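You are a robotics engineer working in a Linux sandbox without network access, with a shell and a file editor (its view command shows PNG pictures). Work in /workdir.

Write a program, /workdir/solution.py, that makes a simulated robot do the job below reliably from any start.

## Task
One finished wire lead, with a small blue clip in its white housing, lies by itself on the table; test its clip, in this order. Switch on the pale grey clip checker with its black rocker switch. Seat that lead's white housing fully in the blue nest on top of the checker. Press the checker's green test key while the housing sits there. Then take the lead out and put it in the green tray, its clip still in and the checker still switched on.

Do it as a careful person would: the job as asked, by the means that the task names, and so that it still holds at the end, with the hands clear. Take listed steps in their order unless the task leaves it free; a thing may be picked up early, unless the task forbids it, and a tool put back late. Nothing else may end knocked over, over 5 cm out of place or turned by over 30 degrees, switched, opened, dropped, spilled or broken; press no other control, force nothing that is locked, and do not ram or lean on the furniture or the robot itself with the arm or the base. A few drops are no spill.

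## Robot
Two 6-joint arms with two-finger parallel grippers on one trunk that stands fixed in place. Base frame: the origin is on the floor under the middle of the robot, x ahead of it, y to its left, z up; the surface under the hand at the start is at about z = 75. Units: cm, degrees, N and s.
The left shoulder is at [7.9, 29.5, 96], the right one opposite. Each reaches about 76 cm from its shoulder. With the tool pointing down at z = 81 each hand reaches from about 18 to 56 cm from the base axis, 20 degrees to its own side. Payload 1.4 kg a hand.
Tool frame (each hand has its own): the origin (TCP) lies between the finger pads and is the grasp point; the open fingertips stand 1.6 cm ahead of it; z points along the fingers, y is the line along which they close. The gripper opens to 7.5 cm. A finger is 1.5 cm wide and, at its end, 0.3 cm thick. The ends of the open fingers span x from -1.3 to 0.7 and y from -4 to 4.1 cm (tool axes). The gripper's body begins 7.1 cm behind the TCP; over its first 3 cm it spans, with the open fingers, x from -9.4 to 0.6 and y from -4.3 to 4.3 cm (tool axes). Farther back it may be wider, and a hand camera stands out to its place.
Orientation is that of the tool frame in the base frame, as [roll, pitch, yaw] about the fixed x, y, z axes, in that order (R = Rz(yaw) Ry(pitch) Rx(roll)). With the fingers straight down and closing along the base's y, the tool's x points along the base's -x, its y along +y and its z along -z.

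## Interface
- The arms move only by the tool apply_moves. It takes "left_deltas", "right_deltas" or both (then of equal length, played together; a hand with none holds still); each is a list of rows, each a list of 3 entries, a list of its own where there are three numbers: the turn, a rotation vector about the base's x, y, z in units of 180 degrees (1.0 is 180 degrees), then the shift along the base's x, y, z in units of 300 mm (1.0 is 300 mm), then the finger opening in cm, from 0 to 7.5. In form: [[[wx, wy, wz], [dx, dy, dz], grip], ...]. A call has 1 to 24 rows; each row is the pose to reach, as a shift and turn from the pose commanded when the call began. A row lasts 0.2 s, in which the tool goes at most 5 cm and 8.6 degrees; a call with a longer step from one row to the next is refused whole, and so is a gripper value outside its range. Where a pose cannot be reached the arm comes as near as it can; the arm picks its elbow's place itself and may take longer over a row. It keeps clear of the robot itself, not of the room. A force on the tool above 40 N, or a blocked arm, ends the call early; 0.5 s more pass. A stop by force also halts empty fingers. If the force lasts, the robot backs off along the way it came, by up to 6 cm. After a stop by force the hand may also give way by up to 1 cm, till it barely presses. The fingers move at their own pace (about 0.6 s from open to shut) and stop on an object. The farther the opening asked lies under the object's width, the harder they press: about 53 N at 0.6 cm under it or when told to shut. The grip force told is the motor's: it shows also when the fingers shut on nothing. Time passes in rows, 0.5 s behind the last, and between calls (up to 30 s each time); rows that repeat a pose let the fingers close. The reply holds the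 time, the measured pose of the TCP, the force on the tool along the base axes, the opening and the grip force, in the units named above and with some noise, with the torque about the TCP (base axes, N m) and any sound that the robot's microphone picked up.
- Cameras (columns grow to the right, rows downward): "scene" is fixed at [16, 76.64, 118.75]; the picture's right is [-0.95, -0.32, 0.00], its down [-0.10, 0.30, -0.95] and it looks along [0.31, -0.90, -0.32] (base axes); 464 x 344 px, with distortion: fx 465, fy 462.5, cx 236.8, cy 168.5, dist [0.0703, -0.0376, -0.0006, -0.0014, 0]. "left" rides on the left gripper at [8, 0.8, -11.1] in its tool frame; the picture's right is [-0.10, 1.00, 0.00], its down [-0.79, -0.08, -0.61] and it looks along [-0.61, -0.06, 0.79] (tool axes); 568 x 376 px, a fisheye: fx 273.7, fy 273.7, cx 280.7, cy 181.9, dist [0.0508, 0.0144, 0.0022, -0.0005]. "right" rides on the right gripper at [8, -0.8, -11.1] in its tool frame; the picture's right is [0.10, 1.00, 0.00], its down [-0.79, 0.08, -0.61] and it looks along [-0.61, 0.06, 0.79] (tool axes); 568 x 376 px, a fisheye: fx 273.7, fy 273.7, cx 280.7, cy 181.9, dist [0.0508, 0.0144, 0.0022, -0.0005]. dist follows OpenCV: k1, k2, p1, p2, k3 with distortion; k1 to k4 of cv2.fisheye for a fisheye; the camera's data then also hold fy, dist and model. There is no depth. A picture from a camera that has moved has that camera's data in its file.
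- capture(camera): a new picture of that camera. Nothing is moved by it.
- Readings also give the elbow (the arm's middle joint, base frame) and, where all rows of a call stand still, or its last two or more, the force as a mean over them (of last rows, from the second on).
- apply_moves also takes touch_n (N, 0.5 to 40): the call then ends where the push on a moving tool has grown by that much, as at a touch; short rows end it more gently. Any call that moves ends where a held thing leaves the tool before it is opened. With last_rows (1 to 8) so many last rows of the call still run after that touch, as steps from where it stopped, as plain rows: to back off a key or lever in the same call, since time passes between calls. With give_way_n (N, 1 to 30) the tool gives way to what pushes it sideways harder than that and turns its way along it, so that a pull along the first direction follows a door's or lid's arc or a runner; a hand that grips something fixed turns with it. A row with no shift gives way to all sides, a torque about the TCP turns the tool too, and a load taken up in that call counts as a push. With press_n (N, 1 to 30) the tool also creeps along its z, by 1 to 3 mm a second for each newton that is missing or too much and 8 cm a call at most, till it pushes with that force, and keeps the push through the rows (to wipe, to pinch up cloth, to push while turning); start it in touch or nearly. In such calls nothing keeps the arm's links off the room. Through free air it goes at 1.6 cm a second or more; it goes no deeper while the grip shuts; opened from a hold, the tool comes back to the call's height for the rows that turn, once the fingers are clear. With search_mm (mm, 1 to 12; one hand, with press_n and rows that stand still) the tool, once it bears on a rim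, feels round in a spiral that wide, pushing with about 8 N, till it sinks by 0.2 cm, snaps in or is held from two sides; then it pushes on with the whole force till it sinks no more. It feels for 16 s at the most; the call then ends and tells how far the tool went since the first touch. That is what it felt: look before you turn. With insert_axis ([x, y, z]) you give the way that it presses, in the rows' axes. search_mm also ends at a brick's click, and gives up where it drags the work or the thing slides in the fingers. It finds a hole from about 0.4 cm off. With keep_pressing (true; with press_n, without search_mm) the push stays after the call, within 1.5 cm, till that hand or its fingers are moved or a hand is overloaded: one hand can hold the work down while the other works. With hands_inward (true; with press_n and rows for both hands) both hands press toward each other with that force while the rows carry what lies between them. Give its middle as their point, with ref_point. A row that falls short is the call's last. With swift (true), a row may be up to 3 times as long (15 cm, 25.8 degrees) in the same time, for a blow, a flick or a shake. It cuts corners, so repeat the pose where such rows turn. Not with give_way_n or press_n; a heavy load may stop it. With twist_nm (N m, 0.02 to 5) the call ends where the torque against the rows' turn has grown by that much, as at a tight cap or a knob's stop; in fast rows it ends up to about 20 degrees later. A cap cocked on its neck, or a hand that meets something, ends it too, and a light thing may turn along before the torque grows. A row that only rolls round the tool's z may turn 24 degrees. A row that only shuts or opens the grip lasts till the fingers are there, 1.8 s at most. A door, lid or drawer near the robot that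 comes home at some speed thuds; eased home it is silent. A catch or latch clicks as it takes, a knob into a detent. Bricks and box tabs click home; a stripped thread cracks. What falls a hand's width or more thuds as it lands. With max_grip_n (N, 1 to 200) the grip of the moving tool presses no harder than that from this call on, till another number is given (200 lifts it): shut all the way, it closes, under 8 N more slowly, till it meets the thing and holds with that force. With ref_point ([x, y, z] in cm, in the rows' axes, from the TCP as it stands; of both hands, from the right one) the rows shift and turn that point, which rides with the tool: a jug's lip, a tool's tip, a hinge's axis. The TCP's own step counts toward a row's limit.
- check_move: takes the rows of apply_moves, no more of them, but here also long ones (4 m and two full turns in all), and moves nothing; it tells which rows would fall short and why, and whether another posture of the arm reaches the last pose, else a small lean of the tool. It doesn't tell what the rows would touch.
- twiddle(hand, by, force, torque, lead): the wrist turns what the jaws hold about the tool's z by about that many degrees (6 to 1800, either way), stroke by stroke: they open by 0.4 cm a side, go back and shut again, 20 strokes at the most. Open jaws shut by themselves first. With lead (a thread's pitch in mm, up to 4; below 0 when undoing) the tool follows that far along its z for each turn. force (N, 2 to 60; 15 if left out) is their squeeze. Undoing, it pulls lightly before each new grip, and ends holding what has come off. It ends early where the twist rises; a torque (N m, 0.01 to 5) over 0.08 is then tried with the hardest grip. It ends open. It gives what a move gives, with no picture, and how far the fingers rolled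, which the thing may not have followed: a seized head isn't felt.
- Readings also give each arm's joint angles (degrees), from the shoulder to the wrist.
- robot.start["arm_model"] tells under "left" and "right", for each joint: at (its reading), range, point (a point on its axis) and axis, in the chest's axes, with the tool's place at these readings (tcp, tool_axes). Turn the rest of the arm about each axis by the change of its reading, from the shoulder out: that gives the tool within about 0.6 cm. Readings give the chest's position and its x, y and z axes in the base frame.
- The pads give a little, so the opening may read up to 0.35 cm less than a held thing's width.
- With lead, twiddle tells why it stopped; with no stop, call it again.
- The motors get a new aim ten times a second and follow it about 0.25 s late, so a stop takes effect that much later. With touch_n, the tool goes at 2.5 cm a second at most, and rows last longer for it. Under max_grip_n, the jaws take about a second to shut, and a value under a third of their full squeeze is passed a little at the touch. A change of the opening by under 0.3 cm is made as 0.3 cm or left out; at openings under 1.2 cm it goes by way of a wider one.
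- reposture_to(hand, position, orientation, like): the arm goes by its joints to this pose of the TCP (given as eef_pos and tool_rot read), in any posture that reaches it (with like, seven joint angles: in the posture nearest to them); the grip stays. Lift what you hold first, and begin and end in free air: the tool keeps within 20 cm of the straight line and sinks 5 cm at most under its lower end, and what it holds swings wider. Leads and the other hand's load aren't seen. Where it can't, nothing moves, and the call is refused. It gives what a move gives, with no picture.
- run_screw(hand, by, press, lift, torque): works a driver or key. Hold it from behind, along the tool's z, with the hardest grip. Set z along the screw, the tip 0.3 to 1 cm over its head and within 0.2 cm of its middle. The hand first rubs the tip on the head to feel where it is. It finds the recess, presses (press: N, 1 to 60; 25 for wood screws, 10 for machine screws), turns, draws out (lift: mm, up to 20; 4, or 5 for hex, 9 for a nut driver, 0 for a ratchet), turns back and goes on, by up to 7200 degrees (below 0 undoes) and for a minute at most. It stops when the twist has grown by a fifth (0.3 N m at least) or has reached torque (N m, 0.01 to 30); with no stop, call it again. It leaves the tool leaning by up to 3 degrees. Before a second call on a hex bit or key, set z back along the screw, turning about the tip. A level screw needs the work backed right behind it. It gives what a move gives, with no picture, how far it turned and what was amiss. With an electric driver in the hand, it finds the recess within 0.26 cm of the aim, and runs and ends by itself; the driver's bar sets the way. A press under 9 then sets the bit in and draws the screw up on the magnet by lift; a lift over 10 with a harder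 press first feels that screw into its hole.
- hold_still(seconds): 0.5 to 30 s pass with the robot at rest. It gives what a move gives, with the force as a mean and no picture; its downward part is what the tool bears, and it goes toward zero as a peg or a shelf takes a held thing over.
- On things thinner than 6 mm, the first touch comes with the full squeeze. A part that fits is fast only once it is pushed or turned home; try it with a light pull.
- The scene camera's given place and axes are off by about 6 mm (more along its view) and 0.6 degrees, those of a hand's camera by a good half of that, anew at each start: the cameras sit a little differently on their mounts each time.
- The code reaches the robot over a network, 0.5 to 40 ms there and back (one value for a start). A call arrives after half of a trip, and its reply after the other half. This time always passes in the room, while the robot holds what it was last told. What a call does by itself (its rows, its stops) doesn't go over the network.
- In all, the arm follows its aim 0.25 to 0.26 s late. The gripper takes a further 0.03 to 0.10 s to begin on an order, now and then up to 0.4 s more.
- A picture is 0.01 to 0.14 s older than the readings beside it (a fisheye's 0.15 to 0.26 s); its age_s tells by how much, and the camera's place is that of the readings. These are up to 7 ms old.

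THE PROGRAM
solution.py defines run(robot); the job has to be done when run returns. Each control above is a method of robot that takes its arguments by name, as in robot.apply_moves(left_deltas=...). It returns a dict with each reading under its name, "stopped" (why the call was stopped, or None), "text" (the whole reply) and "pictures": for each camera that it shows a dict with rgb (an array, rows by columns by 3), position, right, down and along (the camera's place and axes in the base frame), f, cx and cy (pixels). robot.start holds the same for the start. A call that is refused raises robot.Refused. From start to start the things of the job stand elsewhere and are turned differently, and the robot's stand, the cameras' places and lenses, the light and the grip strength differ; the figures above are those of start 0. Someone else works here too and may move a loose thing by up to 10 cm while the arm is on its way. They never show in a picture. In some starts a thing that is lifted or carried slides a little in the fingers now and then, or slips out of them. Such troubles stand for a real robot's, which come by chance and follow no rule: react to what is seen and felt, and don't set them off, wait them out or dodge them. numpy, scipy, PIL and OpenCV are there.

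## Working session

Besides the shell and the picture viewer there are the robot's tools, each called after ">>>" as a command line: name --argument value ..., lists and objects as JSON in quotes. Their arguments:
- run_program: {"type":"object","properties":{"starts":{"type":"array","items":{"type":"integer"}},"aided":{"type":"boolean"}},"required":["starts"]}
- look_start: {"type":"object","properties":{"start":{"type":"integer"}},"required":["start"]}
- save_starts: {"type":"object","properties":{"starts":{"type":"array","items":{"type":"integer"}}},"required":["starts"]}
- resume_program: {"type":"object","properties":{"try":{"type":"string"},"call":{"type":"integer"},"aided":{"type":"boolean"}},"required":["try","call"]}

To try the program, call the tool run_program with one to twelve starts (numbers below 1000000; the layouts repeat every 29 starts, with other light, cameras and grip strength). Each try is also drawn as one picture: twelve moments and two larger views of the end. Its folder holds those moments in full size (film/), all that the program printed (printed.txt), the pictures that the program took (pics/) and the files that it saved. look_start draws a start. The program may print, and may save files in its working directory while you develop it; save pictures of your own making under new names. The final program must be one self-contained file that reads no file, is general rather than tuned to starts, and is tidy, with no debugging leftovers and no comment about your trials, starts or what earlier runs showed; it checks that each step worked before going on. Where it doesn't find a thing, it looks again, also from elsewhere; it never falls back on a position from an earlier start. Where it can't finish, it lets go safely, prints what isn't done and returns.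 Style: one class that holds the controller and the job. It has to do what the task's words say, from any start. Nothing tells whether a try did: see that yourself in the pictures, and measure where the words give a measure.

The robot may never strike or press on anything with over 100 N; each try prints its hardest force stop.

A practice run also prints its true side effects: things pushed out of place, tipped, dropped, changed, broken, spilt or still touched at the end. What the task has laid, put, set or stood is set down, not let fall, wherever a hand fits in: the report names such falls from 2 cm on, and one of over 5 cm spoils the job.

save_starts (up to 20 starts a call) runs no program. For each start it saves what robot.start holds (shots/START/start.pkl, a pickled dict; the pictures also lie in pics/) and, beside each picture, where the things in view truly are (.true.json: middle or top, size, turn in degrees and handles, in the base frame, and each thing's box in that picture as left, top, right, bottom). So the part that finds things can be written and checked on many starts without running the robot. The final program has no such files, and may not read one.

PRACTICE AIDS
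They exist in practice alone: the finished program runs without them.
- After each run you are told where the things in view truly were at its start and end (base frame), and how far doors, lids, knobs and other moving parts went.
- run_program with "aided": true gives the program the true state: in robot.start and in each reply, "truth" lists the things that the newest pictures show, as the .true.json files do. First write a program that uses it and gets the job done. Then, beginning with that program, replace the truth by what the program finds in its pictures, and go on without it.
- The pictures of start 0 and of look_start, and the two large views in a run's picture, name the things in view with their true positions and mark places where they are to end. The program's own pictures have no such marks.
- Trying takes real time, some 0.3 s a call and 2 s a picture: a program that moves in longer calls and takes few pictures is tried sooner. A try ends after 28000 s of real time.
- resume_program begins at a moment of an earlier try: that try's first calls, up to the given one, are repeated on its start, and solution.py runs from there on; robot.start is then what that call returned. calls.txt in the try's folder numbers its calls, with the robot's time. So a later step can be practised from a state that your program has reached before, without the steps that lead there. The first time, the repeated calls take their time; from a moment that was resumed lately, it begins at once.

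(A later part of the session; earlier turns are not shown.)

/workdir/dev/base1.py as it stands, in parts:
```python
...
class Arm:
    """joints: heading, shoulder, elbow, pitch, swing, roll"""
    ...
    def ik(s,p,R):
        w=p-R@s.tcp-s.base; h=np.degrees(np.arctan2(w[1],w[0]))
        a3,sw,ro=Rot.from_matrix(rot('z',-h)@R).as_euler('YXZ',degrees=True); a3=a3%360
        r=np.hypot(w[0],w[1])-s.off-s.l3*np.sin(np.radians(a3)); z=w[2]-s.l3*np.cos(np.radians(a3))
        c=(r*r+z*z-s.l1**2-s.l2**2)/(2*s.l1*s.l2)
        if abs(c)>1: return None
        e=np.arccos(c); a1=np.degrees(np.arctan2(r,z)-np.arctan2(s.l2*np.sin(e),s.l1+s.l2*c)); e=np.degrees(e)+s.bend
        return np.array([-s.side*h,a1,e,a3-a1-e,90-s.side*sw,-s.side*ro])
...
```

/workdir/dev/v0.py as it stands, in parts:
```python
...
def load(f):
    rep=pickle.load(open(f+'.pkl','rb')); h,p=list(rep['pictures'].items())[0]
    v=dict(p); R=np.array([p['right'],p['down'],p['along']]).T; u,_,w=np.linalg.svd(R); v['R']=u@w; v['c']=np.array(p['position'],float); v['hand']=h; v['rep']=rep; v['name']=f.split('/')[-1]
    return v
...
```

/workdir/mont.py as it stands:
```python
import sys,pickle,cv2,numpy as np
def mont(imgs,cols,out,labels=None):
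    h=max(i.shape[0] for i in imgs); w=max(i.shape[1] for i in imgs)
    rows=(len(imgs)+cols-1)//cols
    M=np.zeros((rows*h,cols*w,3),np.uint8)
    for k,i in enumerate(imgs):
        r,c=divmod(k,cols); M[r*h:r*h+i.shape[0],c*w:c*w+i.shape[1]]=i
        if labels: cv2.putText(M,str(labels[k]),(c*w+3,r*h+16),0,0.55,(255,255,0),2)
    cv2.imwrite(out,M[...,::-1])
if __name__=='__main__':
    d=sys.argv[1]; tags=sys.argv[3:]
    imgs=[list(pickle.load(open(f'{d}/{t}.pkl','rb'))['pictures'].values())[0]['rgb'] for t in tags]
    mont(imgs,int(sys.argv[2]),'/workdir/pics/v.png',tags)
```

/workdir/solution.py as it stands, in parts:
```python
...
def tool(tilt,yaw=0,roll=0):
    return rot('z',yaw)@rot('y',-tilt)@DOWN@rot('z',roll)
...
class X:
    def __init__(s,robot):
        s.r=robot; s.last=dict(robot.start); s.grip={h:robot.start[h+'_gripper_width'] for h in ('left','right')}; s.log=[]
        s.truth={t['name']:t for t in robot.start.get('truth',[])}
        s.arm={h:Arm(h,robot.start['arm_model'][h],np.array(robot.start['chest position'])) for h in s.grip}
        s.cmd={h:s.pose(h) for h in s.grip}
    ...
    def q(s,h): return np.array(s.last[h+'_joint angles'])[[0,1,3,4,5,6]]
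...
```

```bash
cd /workdir
cat > dev/core.py <<'E'
"""Tests the clip of the lone wire lead in the clip checker, then lays the lead in the green tray.

Units are cm and degrees. A pose is a 4 x 4 matrix. The housing's frame has x toward its nose and y across its
width. The checker's frame has its origin in the middle of the nest's mouth, z up and the test key toward -x.
"""
from itertools import product
from types import SimpleNamespace

import cv2
import numpy as np
from scipy.optimize import least_squares
from scipy.spatial.transform import Rotation

HANDS = ("left", "right")
TABLE = 75.0

HOUSING = np.array([1.2, 0.55, 0.4])  # half sizes, as for all boxes below
WIRE = 12.0
TRAY = np.array([8.3, 4.25, 1.3])
NEST_HEIGHT, NEST_DEPTH, DECK = 5.7, 1.3, -1.645
NEST, MOUTH = np.array([1.49, 1.59, -DECK / 2]), np.array([0.475, 0.615])
CASE_AT, CASE = np.array([-1.22, -3.16, (DECK - NEST_HEIGHT) / 2]), np.array([4.97, 6.46, (DECK + NEST_HEIGHT) / 2])
KEY_TOP, KEY_RADIUS = np.array([-3.9, -3.2, -0.8]), 0.8
ROCKER_AT, ROCKER, ROCKER_TILT = np.array([-3.9, 0.61, DECK]), np.array([0.684, 1.087, 0.537]), 12.0
LAMPS = {"no clip": (-1.75, -5.0, -1.57), "pass": (-0.28, -5.0, -1.57), "power": (1.19, -5.0, -1.57)}
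LAMP_RADIUS = 0.3

TIP_Z, TIP_FRONT, TIP_BACK = 1.6, 0.59, -0.52  # the end of a finger, in the tool's frame
WRIST_TO_TCP, WRIST_LINK, FOREARM_BEND = np.array([4.4, 0.0, 16.63]), 7.4, 13.76
JOINTS = [0, 1, 3, 4, 5, 6]  # the third of the seven readings belongs to no joint
X, Y, Z = np.eye(3)


# ---------------------------------------------------------------- geometry

def unit(v):
    return v / np.linalg.norm(v, axis=-1, keepdims=True)


def turn(axis, degrees):
    """The rotation matrix about the x (0), y (1) or z (2) axis."""
    c, s = np.cos(np.radians(degrees)), np.sin(np.radians(degrees))
    i, j = (axis + 1) % 3, (axis + 2) % 3
    matrix = np.eye(3)
    matrix[i, i], matrix[i, j], matrix[j, i], matrix[j, j] = c, -s, s, c
    return matrix


def pose(position=(0, 0, 0), rotation=np.eye(3)):
    matrix = np.eye(4)
    matrix[:3, :3], matrix[:3, 3] = rotation, position
    return matrix


def inverse(frame):
    return pose(-frame[:3, 3] @ frame[:3, :3], frame[:3, :3].T)


def place(frame, points):
    return np.asarray(points, float) @ frame[:3, :3].T + frame[:3, 3]


def shifted(frame, shift):
    return pose(frame[:3, 3] + shift, frame[:3, :3])


def nudged(frame, step):
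    """The frame after a shift (step[:3]) and a turn (step[3:]) along its own axes."""
    return frame @ pose(step[:3], cv2.Rodrigues(np.radians(step[3:]))[0])


def difference(frame, other):
    """The step that nudges one frame into the other."""
    between = inverse(frame) @ other
    return np.r_[between[:3, 3], Rotation.from_matrix(between[:3, :3]).as_rotvec(degrees=True)]


def heading(vector):
    return np.degrees(np.arctan2(vector[1], vector[0]))


def angle(a, b):
    return np.degrees(np.arccos(np.clip(unit(a) @ unit(b), -1, 1)))


def facing(tilt, yaw):
    """The tool's rotation when it is raised from straight down by tilt, toward yaw, its camera underneath."""
    return turn(2, yaw) @ turn(1, 180 - tilt)


# ---------------------------------------------------------------- kinematics

def read_arm(start, hand):
    model = start["arm_model"][hand]
    points = np.array(model["point"]) + start["chest position"]
    return SimpleNamespace(
        side=1 if hand == "left" else -1, base=np.r_[points[0, :2], points[1, 2]],
        shoulder=np.linalg.norm(points[1, :2] - points[0, :2]), upper=np.linalg.norm(points[3] - points[1]),
        fore=np.linalg.norm(points[4] - points[3]), limits=np.array(model["range"])[JOINTS])


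def forward(arm, q):
    pitches = np.radians([q[1], q[1] + q[2] - FOREARM_BEND, q[1] + q[2] + q[3]])
    links = np.array([arm.upper, arm.fore, WRIST_LINK])
    swing = turn(2, -arm.side * q[0])
    wrist = swing @ [arm.shoulder + links @ np.sin(pitches), 0, links @ np.cos(pitches)]
    rotation = swing @ turn(1, q[1] + q[2] + q[3]) @ turn(0, arm.side * (90 - q[4])) @ turn(2, -arm.side * q[5])
    return pose(arm.base + wrist + rotation @ WRIST_TO_TCP, rotation)


def backward(arm, tool):
    """The joint angles for a pose of the tool; NaN where the arm is too short."""
    wrist = place(tool, -WRIST_TO_TCP) - arm.base
    swing = heading(wrist)
    m = turn(2, -swing) @ tool[:3, :3]
    pitch = np.arctan2(m[0, 2], m[2, 2]) % (2 * np.pi)
    lean, roll = np.degrees([np.arcsin(np.clip(-m[1, 2], -1, 1)), np.arctan2(m[1, 0], m[1, 1])])
    out = np.hypot(*wrist[:2]) - arm.shoulder - WRIST_LINK * np.sin(pitch)
    up = wrist[2] - WRIST_LINK * np.cos(pitch)
    cosine = (out ** 2 + up ** 2 - arm.upper ** 2 - arm.fore ** 2) / (2 * arm.upper * arm.fore)
    if abs(cosine) > 1:
        return np.full(6, np.nan)
    bend = np.arccos(cosine)
    shoulder = np.degrees(np.arctan2(out, up) - np.arctan2(arm.fore * np.sin(bend), arm.upper + arm.fore * cosine))
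    elbow = np.degrees(bend) + FOREARM_BEND
    return np.array([-arm.side * swing, shoulder, elbow, np.degrees(pitch) - shoulder - elbow,
                     90 - arm.side * lean, -arm.side * roll])


def joint_room(arm, q):
    """Degrees left to the nearest joint limit or to a stretched elbow; below zero where q cannot be taken."""
    if np.isnan(q).any():
        return -1.0
    return min((q - arm.limits[:, 0]).min(), (arm.limits[:, 1] - q).min(), (q[2] - FOREARM_BEND - 14) / 2)


# ---------------------------------------------------------------- cameras

def read_view(picture):
    """A hand camera's picture in linear light, with its lens and the pose that the robot gives for it."""
    u, _, w = np.linalg.svd(np.array([picture["right"], picture["down"], picture["along"]], float).T)
    linear = (np.asarray(picture["rgb"], np.float32) / 255) ** 2.2
    return SimpleNamespace(
        linear=linear, log=np.log(cv2.GaussianBlur(linear, (0, 0), 0.8) + 0.004), given=pose(picture["position"], u @ w),
        focal=np.array([picture["f"], picture.get("fy", picture["f"])]), middle=np.array([picture["cx"], picture["cy"]]),
        lens=np.r_[np.asarray(picture["dist"], float)[::-1], 1.0], size=np.array(linear.shape[1::-1]))


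def project(view, points):
    """Pixels of points in the camera's frame."""
    radius = np.hypot(points[..., 0], points[..., 1]) + 1e-9
    theta = np.arctan2(radius, points[..., 2])
    scale = theta * np.polyval(view.lens, np.minimum(theta, 1.6) ** 2) / radius
    return points[..., :2] * scale[..., None] * view.focal + view.middle


def in_picture(view, pixels, margin=3):
    return np.all((pixels >= margin) & (pixels < view.size - margin), axis=-1)


def sample(image, pixels, how=cv2.INTER_LINEAR):
    return cv2.remap(image, pixels.astype(np.float32), None, how, borderMode=cv2.BORDER_REPLICATE)


def gripper_mask(view):
    """Where the camera's own gripper covers the picture."""
    mask = np.zeros(view.size[::-1], np.uint8)
    half, to_camera = view.opening / 2, inverse(view.mount)
    pieces = [[(x, y, z) for x in (-9, 1.2) for y in (-5.5, 0, 5.5) for z in (-6.0, -9)]]
    for side in (-1, 1):
        pieces.append([(x, side * (half + out), z) for x, out, z in (
            (0.7, -0.1, 1.7), (0.7, 0.45, 1.7), (-0.6, -0.1, 1.7), (-4.5, -0.1, -2.5), (-8, -0.1, -6),
            (0.8, -0.1, -6), (0.8, 2.2, -6))])
    for piece in pieces:
        cv2.fillConvexPoly(mask, cv2.convexHull(project(view, place(to_camera, piece)).round().astype(np.int32)), 1)
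    mask[int(project(view, place(to_camera, [0, 0, -6.5]))[1]):] = 1
    return mask


def top_view(view, height, low, high, step):
    """The picture laid on a level plane: its points, their log colours and which of them the camera sees."""
    xs, ys = np.arange(low[0], high[0], step), np.arange(low[1], high[1], step)
    points = np.stack(np.broadcast_arrays(xs[None], ys[:, None], height), -1)
    pixels = project(view, place(inverse(view.camera), points))
    seen = in_picture(view, pixels) & (sample(gripper_mask(view), pixels, cv2.INTER_NEAREST) == 0)
    return points, sample(view.log, pixels), seen


# ---------------------------------------------------------------- outlines
# An outline is what an eye sees of a thing's edges, in the thing's frame: an array of rows that hold a point, the
# outward direction there, and the mix of red, green and blue that grows in that direction.

def outline(points, outward, mix):
    points = np.reshape(points, (-1, 3))
    return np.hstack([points, np.reshape(outward, (-1, 3)), np.tile(np.asarray(mix, float), (len(points), 1))])


def edge_outline(eye, start, end, inside, mix, count, span=(0.15, 0.85)):
    start, end = np.asarray(start, float), np.asarray(end, float)
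    points = start + np.linspace(*span, count)[:, None] * (end - start)
    outward = unit(np.cross(end - start, points - eye))
    return outline(points, outward * np.sign(((points - inside) * outward).sum(1))[:, None], mix)


def box_outline(eye, frame, half, bevel, mix, count, standing=False):
    """The silhouette of a box with rounded edges; a standing box has sharp edges at its foot."""
    eye, parts = place(inverse(frame), eye), [np.zeros((0, 9))]
    for along, sign_a, sign_b in product(range(3), (-1, 1), (-1, 1)):
        a, b = (along + 1) % 3, (along + 2) % 3
        if (sign_a * eye[a] > half[a]) == (sign_b * eye[b] > half[b]):
            continue
        corner = np.zeros(3)
        corner[[a, b]] = sign_a, sign_b
        radius = 0 if standing and corner[2] < 0 else bevel
        middle, reach = corner * (half - radius), np.eye(3)[along] * (half[along] - bevel)
        part = edge_outline(eye, middle - reach, middle + reach, middle - corner, mix, count, (0.1, 0.9))
        parts.append(outline(place(frame, part[:, :3] + radius * part[:, 3:6]), part[:, 3:6] @ frame[:3, :3].T, mix))
    return np.vstack(parts)


def face_outline(eye, half, height, mix, counts):
    """The four edges of a level rectangle."""
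    corners = [(sx * half[0], sy * half[1], height) for sx, sy in ((1, -1), (1, 1), (-1, 1), (-1, -1))]
    return np.vstack([edge_outline(eye, corners[i], corners[(i + 1) % 4], height * Z, mix, counts[i % 2], (0.2, 0.8))
                      for i in range(4)])


def key_outline(eye):
    parts = []
    for side, height, bevel in ((0, KEY_TOP[2], 0.12), (180, DECK, 0.0)):
        around = np.radians(heading(KEY_TOP - eye) + side + np.linspace(-77, 77, 10))
        radial = np.c_[np.cos(around), np.sin(around), 0 * around]
        points = np.r_[KEY_TOP[:2], height - bevel] + (KEY_RADIUS - bevel) * radial
        outward = unit(np.cross(np.cross(Z, radial), points - eye))
        outward *= np.sign((outward * (radial + (Z if bevel else -Z))).sum(1))[:, None]
        parts.append(outline(points + bevel * outward, outward, (1, 0, 0)))
    return np.vstack(parts)


def lamp_outline(eye, middle):
    across = unit(np.cross(middle - eye, Z))
    around = np.linspace(0, 2 * np.pi, 8, endpoint=False)[:, None]
    outward = np.cos(around) * across + np.sin(around) * np.cross(unit(middle - eye), across)
    return outline(middle + LAMP_RADIUS * outward, outward, (0, 0, 1))


def behind_box(eye, points, frame, half):
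    """Which points a box hides from the eye."""
    eye, points = place(inverse(frame), eye), place(inverse(frame), points)
    way = points - eye + 1e-9
    first, second = (-half - eye) / way, (half - eye) / way
    enter = np.minimum(first, second).max(1)
    return (enter < np.maximum(first, second).min(1)) & (enter < 0.995)


def checker_outline(eye, switched_on):
    rocker = pose(ROCKER_AT, turn(0, ROCKER_TILT if switched_on else -ROCKER_TILT))
    nest = pose((0, 0, DECK / 2))
    case = box_outline(eye, pose(CASE_AT), CASE, 0.47, (0, 0, -1), 14)
    parts = [np.vstack([box_outline(eye, nest, NEST, 0.04, (1, 0, 0), 8, standing=True),
                        face_outline(eye, MOUTH, 0, (0, 0.5, 0.5), (5, 5))[:20 if eye[2] > 3 else 0]]),
             key_outline(eye), box_outline(eye, rocker, ROCKER, 0.12, (0.3, 0.4, 0.3), 5),
             np.vstack([lamp_outline(eye, np.array(middle)) for middle in LAMPS.values()])]
    parts = [part[part[:, 2] > DECK - 0.02] for part in parts] + [case[case[:, 2] > 0.5 - NEST_HEIGHT]]
    solids = [(nest, NEST + 0.1), (pose(KEY_TOP - 0.45 * Z), np.array([0.8, 0.8, 0.55])), (rocker, ROCKER + 0.1)]
    for i, (frame, half) in enumerate(solids):
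        parts = [part if k == i else part[~behind_box(eye, part[:, :3], frame, half)] for k, part in enumerate(parts)]
    return np.vstack(parts)


def finger_outline(eye, opening):
    parts, mix = [], (0.3, 0.4, 0.3)
    for side in (-1, 1):
        y = side * opening / 2
        front, back, outer = (TIP_FRONT, y, TIP_Z), (TIP_BACK, y, TIP_Z), (TIP_FRONT, y + side * 0.3, TIP_Z)
        inside = np.array([0, y + side * 0.4, 0])
        parts += [edge_outline(eye, front, outer, inside, mix, 3, (0.35, 0.65)),
                  edge_outline(eye, front, back, inside, mix, 4, (0.3, 0.8)),
                  edge_outline(eye, back, (TIP_BACK - 1.32, y, 0.1), inside, mix, 6, (0.2, 1.0)),
                  edge_outline(eye, outer, (TIP_FRONT + 0.05, y + side * 0.747, -1.2), inside, mix, 8, (0.15, 0.9))]
    return np.vstack(parts)


def draw_outline(view, in_camera, edges, masked):
    """The edges of an outline that are in the picture, with their pixels and their outward directions there."""
    pixels = project(view, place(in_camera, edges[:, :3]))
    normals = unit(project(view, place(in_camera, edges[:, :3] + 0.02 * edges[:, 3:6])) - pixels)
    keep = in_picture(view, pixels)
    if masked and len(edges):
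        keep &= sample(gripper_mask(view), pixels[None], cv2.INTER_NEAREST)[0] == 0
    return edges[keep], pixels[keep], normals[keep]


def match_outline(view, in_camera, shape, reach, depths=(0,), rolls=(0,), masked=True):
    """Slides an outline over the picture; gives the thing's pose in the camera where the contrast fits best."""
    best, stride = (-np.inf, in_camera), 1 if reach <= 12 else 2
    shifts = np.array(list(product(range(-reach, reach + 1, stride), repeat=2)))
    for depth, roll in product(depths, rolls):
        sight = unit(in_camera[:3, 3])
        rolled = cv2.Rodrigues(np.radians(roll) * sight)[0]
        trial = pose(in_camera[:3, 3] + depth * sight, rolled @ in_camera[:3, :3])
        edges, pixels, normals = draw_outline(view, trial, shape(inverse(trial)[:3, 3]), masked)
        if len(edges) < 8:
            continue
        spots = pixels + shifts[:, None]
        rise = ((sample(view.log, spots + 1.5 * normals) - sample(view.log, spots - 1.5 * normals)) * edges[:, 6:]).sum(2)
        scores = np.clip(rise, -0.4, 0.6).mean(1)
        if scores.max() > best[0]:
            near = project(view, trial[:3, 3] + 0.01 * np.eye(3)) - project(view, trial[:3, 3])
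            best = scores.max(), shifted(trial, 0.01 * np.linalg.pinv(near.T) @ shifts[scores.argmax()])
    return best[1]


def find_edges(view, edges, pixels, normals, reach):
    """Along each normal, the offset of the steepest rise, and whether there is a clear one."""
    steps = np.arange(-reach - 1, reach + 1.01, 0.25)
    line = pixels[:, None] + steps[:, None] * normals[:, None]
    colours = sum(sample(view.linear, line + k * (normals[:, ::-1] * (1, -1))[:, None], cv2.INTER_CUBIC) for k in (-1, 0, 1))
    profile = (colours * edges[:, None, 6:]).sum(2)
    rise = profile[:, 4:] - profile[:, :-4]
    rows, peak = np.arange(len(edges)), rise[:, 2:-2].argmax(1) + 2
    before, top, after = rise[rows, peak - 2], rise[rows, peak], rise[rows, peak + 2]
    offsets = steps[peak + 2] + 0.25 * (after - before) / np.maximum(2 * top - before - after, 1e-6)
    return offsets, (top >= np.maximum(before, after)) & (top > 0.05 * np.abs(profile).mean(1) + 0.002)


def fit_outline(sights, guess, spread, reaches, prior=None, masked=True):
    """Fits a thing's pose to its edges in one or more pictures.

    Each sight holds a view, the pose of the common frame in its camera, and the thing's outline as a function of the
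    eye. spread says how far the pose may lie from the prior. Gives the pose, its covariance and the share of the
    outline that was found."""
    frame, prior, stiffness = guess, guess if prior is None else prior, np.diag(1 / np.square(spread))
    information, share = stiffness, 0.0
    for reach in reaches:
        found, total = [], 0
        for view, to_camera, shape in sights:
            in_camera = to_camera @ frame
            edges, pixels, normals = draw_outline(view, in_camera, shape(inverse(in_camera)[:3, 3]), masked)
            if len(edges):
                offsets, clear = find_edges(view, edges, pixels, normals, reach)
                found.append((view, to_camera, edges[clear, :3], (pixels + offsets[:, None] * normals)[clear], normals[clear]))
                total += len(edges)
        if total < 8:
            break

        def misses(trial):
            return np.concatenate([((project(view, place(to_camera @ trial, points)) - targets) * normals).sum(1)
                                   for view, to_camera, points, targets, normals in found])

        for _ in range(3):
            miss = misses(frame)
            slopes = np.array([misses(nudged(frame, 1e-3 * axis)) - miss for axis in np.eye(6)]) / 1e-3
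            weights = (1 + (miss / (0.35 * reach)) ** 2) ** -2 / 0.5 ** 2
            information = (slopes * weights) @ slopes.T + stiffness
            frame = nudged(frame, np.linalg.solve(information, stiffness @ difference(frame, prior) - slopes @ (weights * miss)))
        share = np.sum(np.abs(misses(frame)) < 0.7) / total
    return SimpleNamespace(pose=frame, covariance=np.linalg.inv(information), share=share)


def nominal_mount(side):
    right, along = unit(np.array([-0.0975 * side, 0.9952, 0])), np.array([-0.609, -0.0597 * side, 0.791])
    along = unit(along - right * (along @ right))
    return pose((8.0, 0.8 * side, -11.1), np.c_[right, np.cross(along, right), along])


def fit_mount(view, mount):
    """Where the camera truly sits on its gripper, from the fingertips in its picture."""
    def shape(eye):
        return finger_outline(eye, view.opening)

    rough = match_outline(view, inverse(mount), shape, 20, depths=(-0.8, -0.4, 0, 0.4, 0.8), masked=False)
    fit = fit_outline([(view, np.eye(4), shape)], rough, [0.5] * 3 + [0.01, 0.01, 0.2], (3, 2, 1.5), masked=False)
    return inverse(fit.pose), fit.share
E
cat > dev/t_top.py <<'E'
import sys,pickle,json; sys.path[:0]=['/workdir','/workdir/dev']
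from core import *
from mont import mont
def sview(s,h):
    d=pickle.load(open(f'/workdir/shots/{s}/start.pkl','rb')); v=read_view(d['pictures'][h]); v.opening=d[h+'_gripper_width']
    m=nominal_mount(1 if h=='left' else -1); v.mount,v.share=fit_mount(v,m); v.camera=v.given@inverse(m)@v.mount
    v.truth={}
    for c in ('scene','left','right'):
        for t in json.load(open(f'/workdir/shots/{s}/pics/000_{c}.true.json'))['things']: v.truth.setdefault(t['name'],t)
    return v
if __name__=='__main__':
    out=[];sh=[]
    for s in range(0,29):
        for h in HANDS:
            v=sview(s,h); sh.append(v.share); c=np.array(v.truth['finished wire lead']['centre'])
            P,L,S=top_view(v,75.7,c-[12,5,0],c+[5,5,0],.1)
            out.append(((np.exp(L)**(1/2.2))*255*(.5+.5*S[...,None])).clip(0,255).astype(np.uint8))
    print(np.round(sh,2)); mont(out,8,'/workdir/pics/v.png')
E
time python3 dev/t_top.py
```

```text
[1.   0.93 1.   0.6  0.98 0.93 1.   0.98 1.   0.9  1.   0.88 0.79 0.88
 0.83 0.93 0.95 0.95 0.93 0.76 1.   1.   1.   1.   0.86 0.79 1.   0.86
 0.79 0.93 0.98 0.57 1.   0.95 0.9  0.29 0.95 0.9  1.   0.6  0.88 0.67
 1.   0.83 0.95 0.9  1.   0.62 0.95 0.98 0.67 0.52 1.   1.   1.   0.98
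 1.   0.81]
real	0m4.202s
user	0m3.137s
sys	0m0.407s
```

View /workdir/pics/v.png

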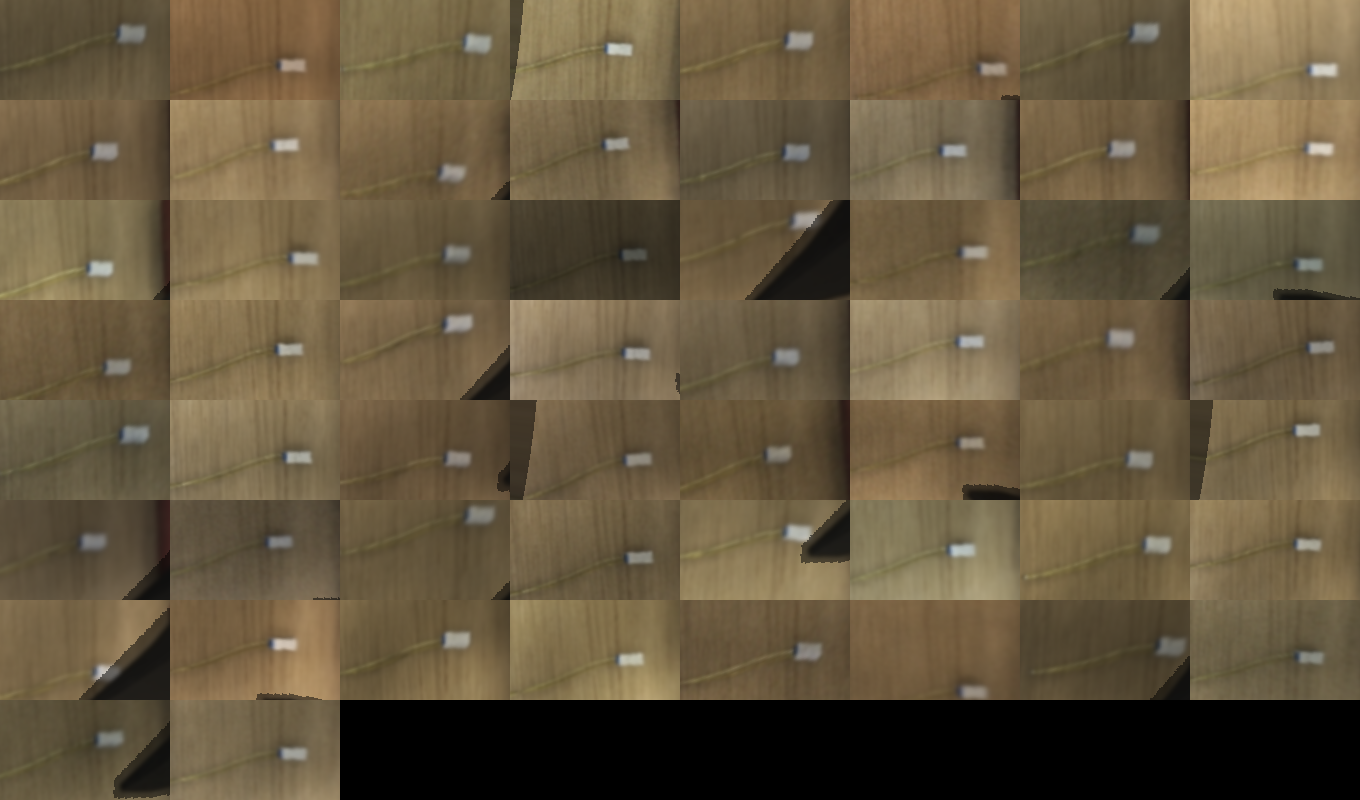

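```bash
cd /workdir/dev; python3 - <<'E'
exec(open('/workdir/dev/base1.py').read())
M,allv=pickle.load(open('/workdir/dev/cal.pkl','rb'))
d=pickle.load(open('/workdir/shots/17/start.pkl','rb'))
for g in range(4):
    vs=allv[22*g:22*g+22]; h=vs[0]['hand']; A=Arm(h,d['arm_model'][h],np.array(d['chest position']))
    Q=np.array([A.ik(np.array(v['rep'][h+'_eef_pos']),Rot.from_euler('xyz',v['rep'][h+'_tool_rot'],degrees=True).as_matrix()) for v in vs]); C=np.array([A.ik(*v['rep']['cmd'][h]) for v in vs])
    D=np.diff(C,axis=0); L=(C-Q)[1:]
    print(h,' | '.join('%.2f±%.2f %.2f±%.2f'%(L[D[:,j]>2.5,j].mean(),L[D[:,j]>2.5,j].std(),L[D[:,j]<-2.5,j].mean() if (D[:,j]<-2.5).any() else 0,L[D[:,j]<-2.5,j].std() if (D[:,j]<-2.5).any() else 0) for j in range(6)))
    if g==0:
        for j in(1,2,3): print(j,sorted(zip(D[:,j].round(0).tolist(),L[:,j].round(1).tolist())))
E
```

```text
right 0.26±0.08 -0.18±0.11 | 0.77±0.26 -0.94±0.19 | 0.47±0.32 -0.46±0.49 | 0.51±0.44 -0.57±0.27 | 0.48±0.17 -0.32±0.24 | 0.40±0.12 0.00±0.00
1 [(-17.0, -0.9), (-15.0, -1.2), (-15.0, -1.0), (-15.0, -0.7), (-14.0, -0.7), (-12.0, -1.0), (-6.0, -0.9), (-5.0, -1.2), (-2.0, -1.1), (-0.0, -1.0), (0.0, -0.5), (1.0, 0.1), (1.0, 0.5), (2.0, 0.7), (4.0, 0.3), (8.0, 0.9), (19.0, 0.9), (20.0, 0.6), (21.0, 1.0), (25.0, 1.1), (27.0, 0.6)]
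2 [(-65.0, -1.3), (-56.0, 0.2), (-42.0, -0.5), (-36.0, -0.7), (-35.0, -1.1), (-14.0, -0.2), (-10.0, 0.3), (-9.0, -0.4), (-4.0, -0.4), (-3.0, -0.5), (-2.0, -0.1), (-1.0, -0.8), (9.0, 0.3), (11.0, 0.8), (17.0, 0.3), (21.0, -0.2), (22.0, 0.4), (26.0, 0.8), (27.0, 0.4), (40.0, 0.8), (48.0, 0.7)]
3 [(-59.0, -0.9), (-54.0, -0.9), (-37.0, -0.9), (-30.0, -0.6), (-19.0, -0.4), (-16.0, -0.8), (-7.0, -0.5), (-7.0, -0.4), (-7.0, -0.1), (-5.0, -0.3), (-4.0, -0.5), (2.0, 0.2), (8.0, 0.4), (10.0, 0.5), (11.0, 0.1), (27.0, 1.0), (30.0, 0.1), (38.0, 0.5), (41.0, 0.8), (48.0, -0.1), (72.0, 1.3)]
left 0.25±0.07 -0.19±0.11 | 0.97±0.34 -0.99±0.20 | 0.38±0.48 -0.77±0.73 | 0.52±0.45 -0.38±0.41 | 0.47±0.16 -0.33±0.12 | 0.37±0.17 0.00±0.00
right 0.21±0.06 -0.24±0.06 | 1.18±0.56 -0.77±0.22 | 0.29±0.34 -1.22±0.99 | 0.87±0.60 -0.56±0.22 | 0.38±0.21 -0.32±0.10 | 0.30±0.13 0.00±0.00
left 0.12±0.07 -0.22±0.09 | 0.72±0.34 -1.07±0.15 | 0.66±0.35 -0.48±0.48 | 0.41±0.25 -0.64±0.34 | 0.34±0.15 -0.48±0.09 | 0.30±0.10 0.00±0.00
```

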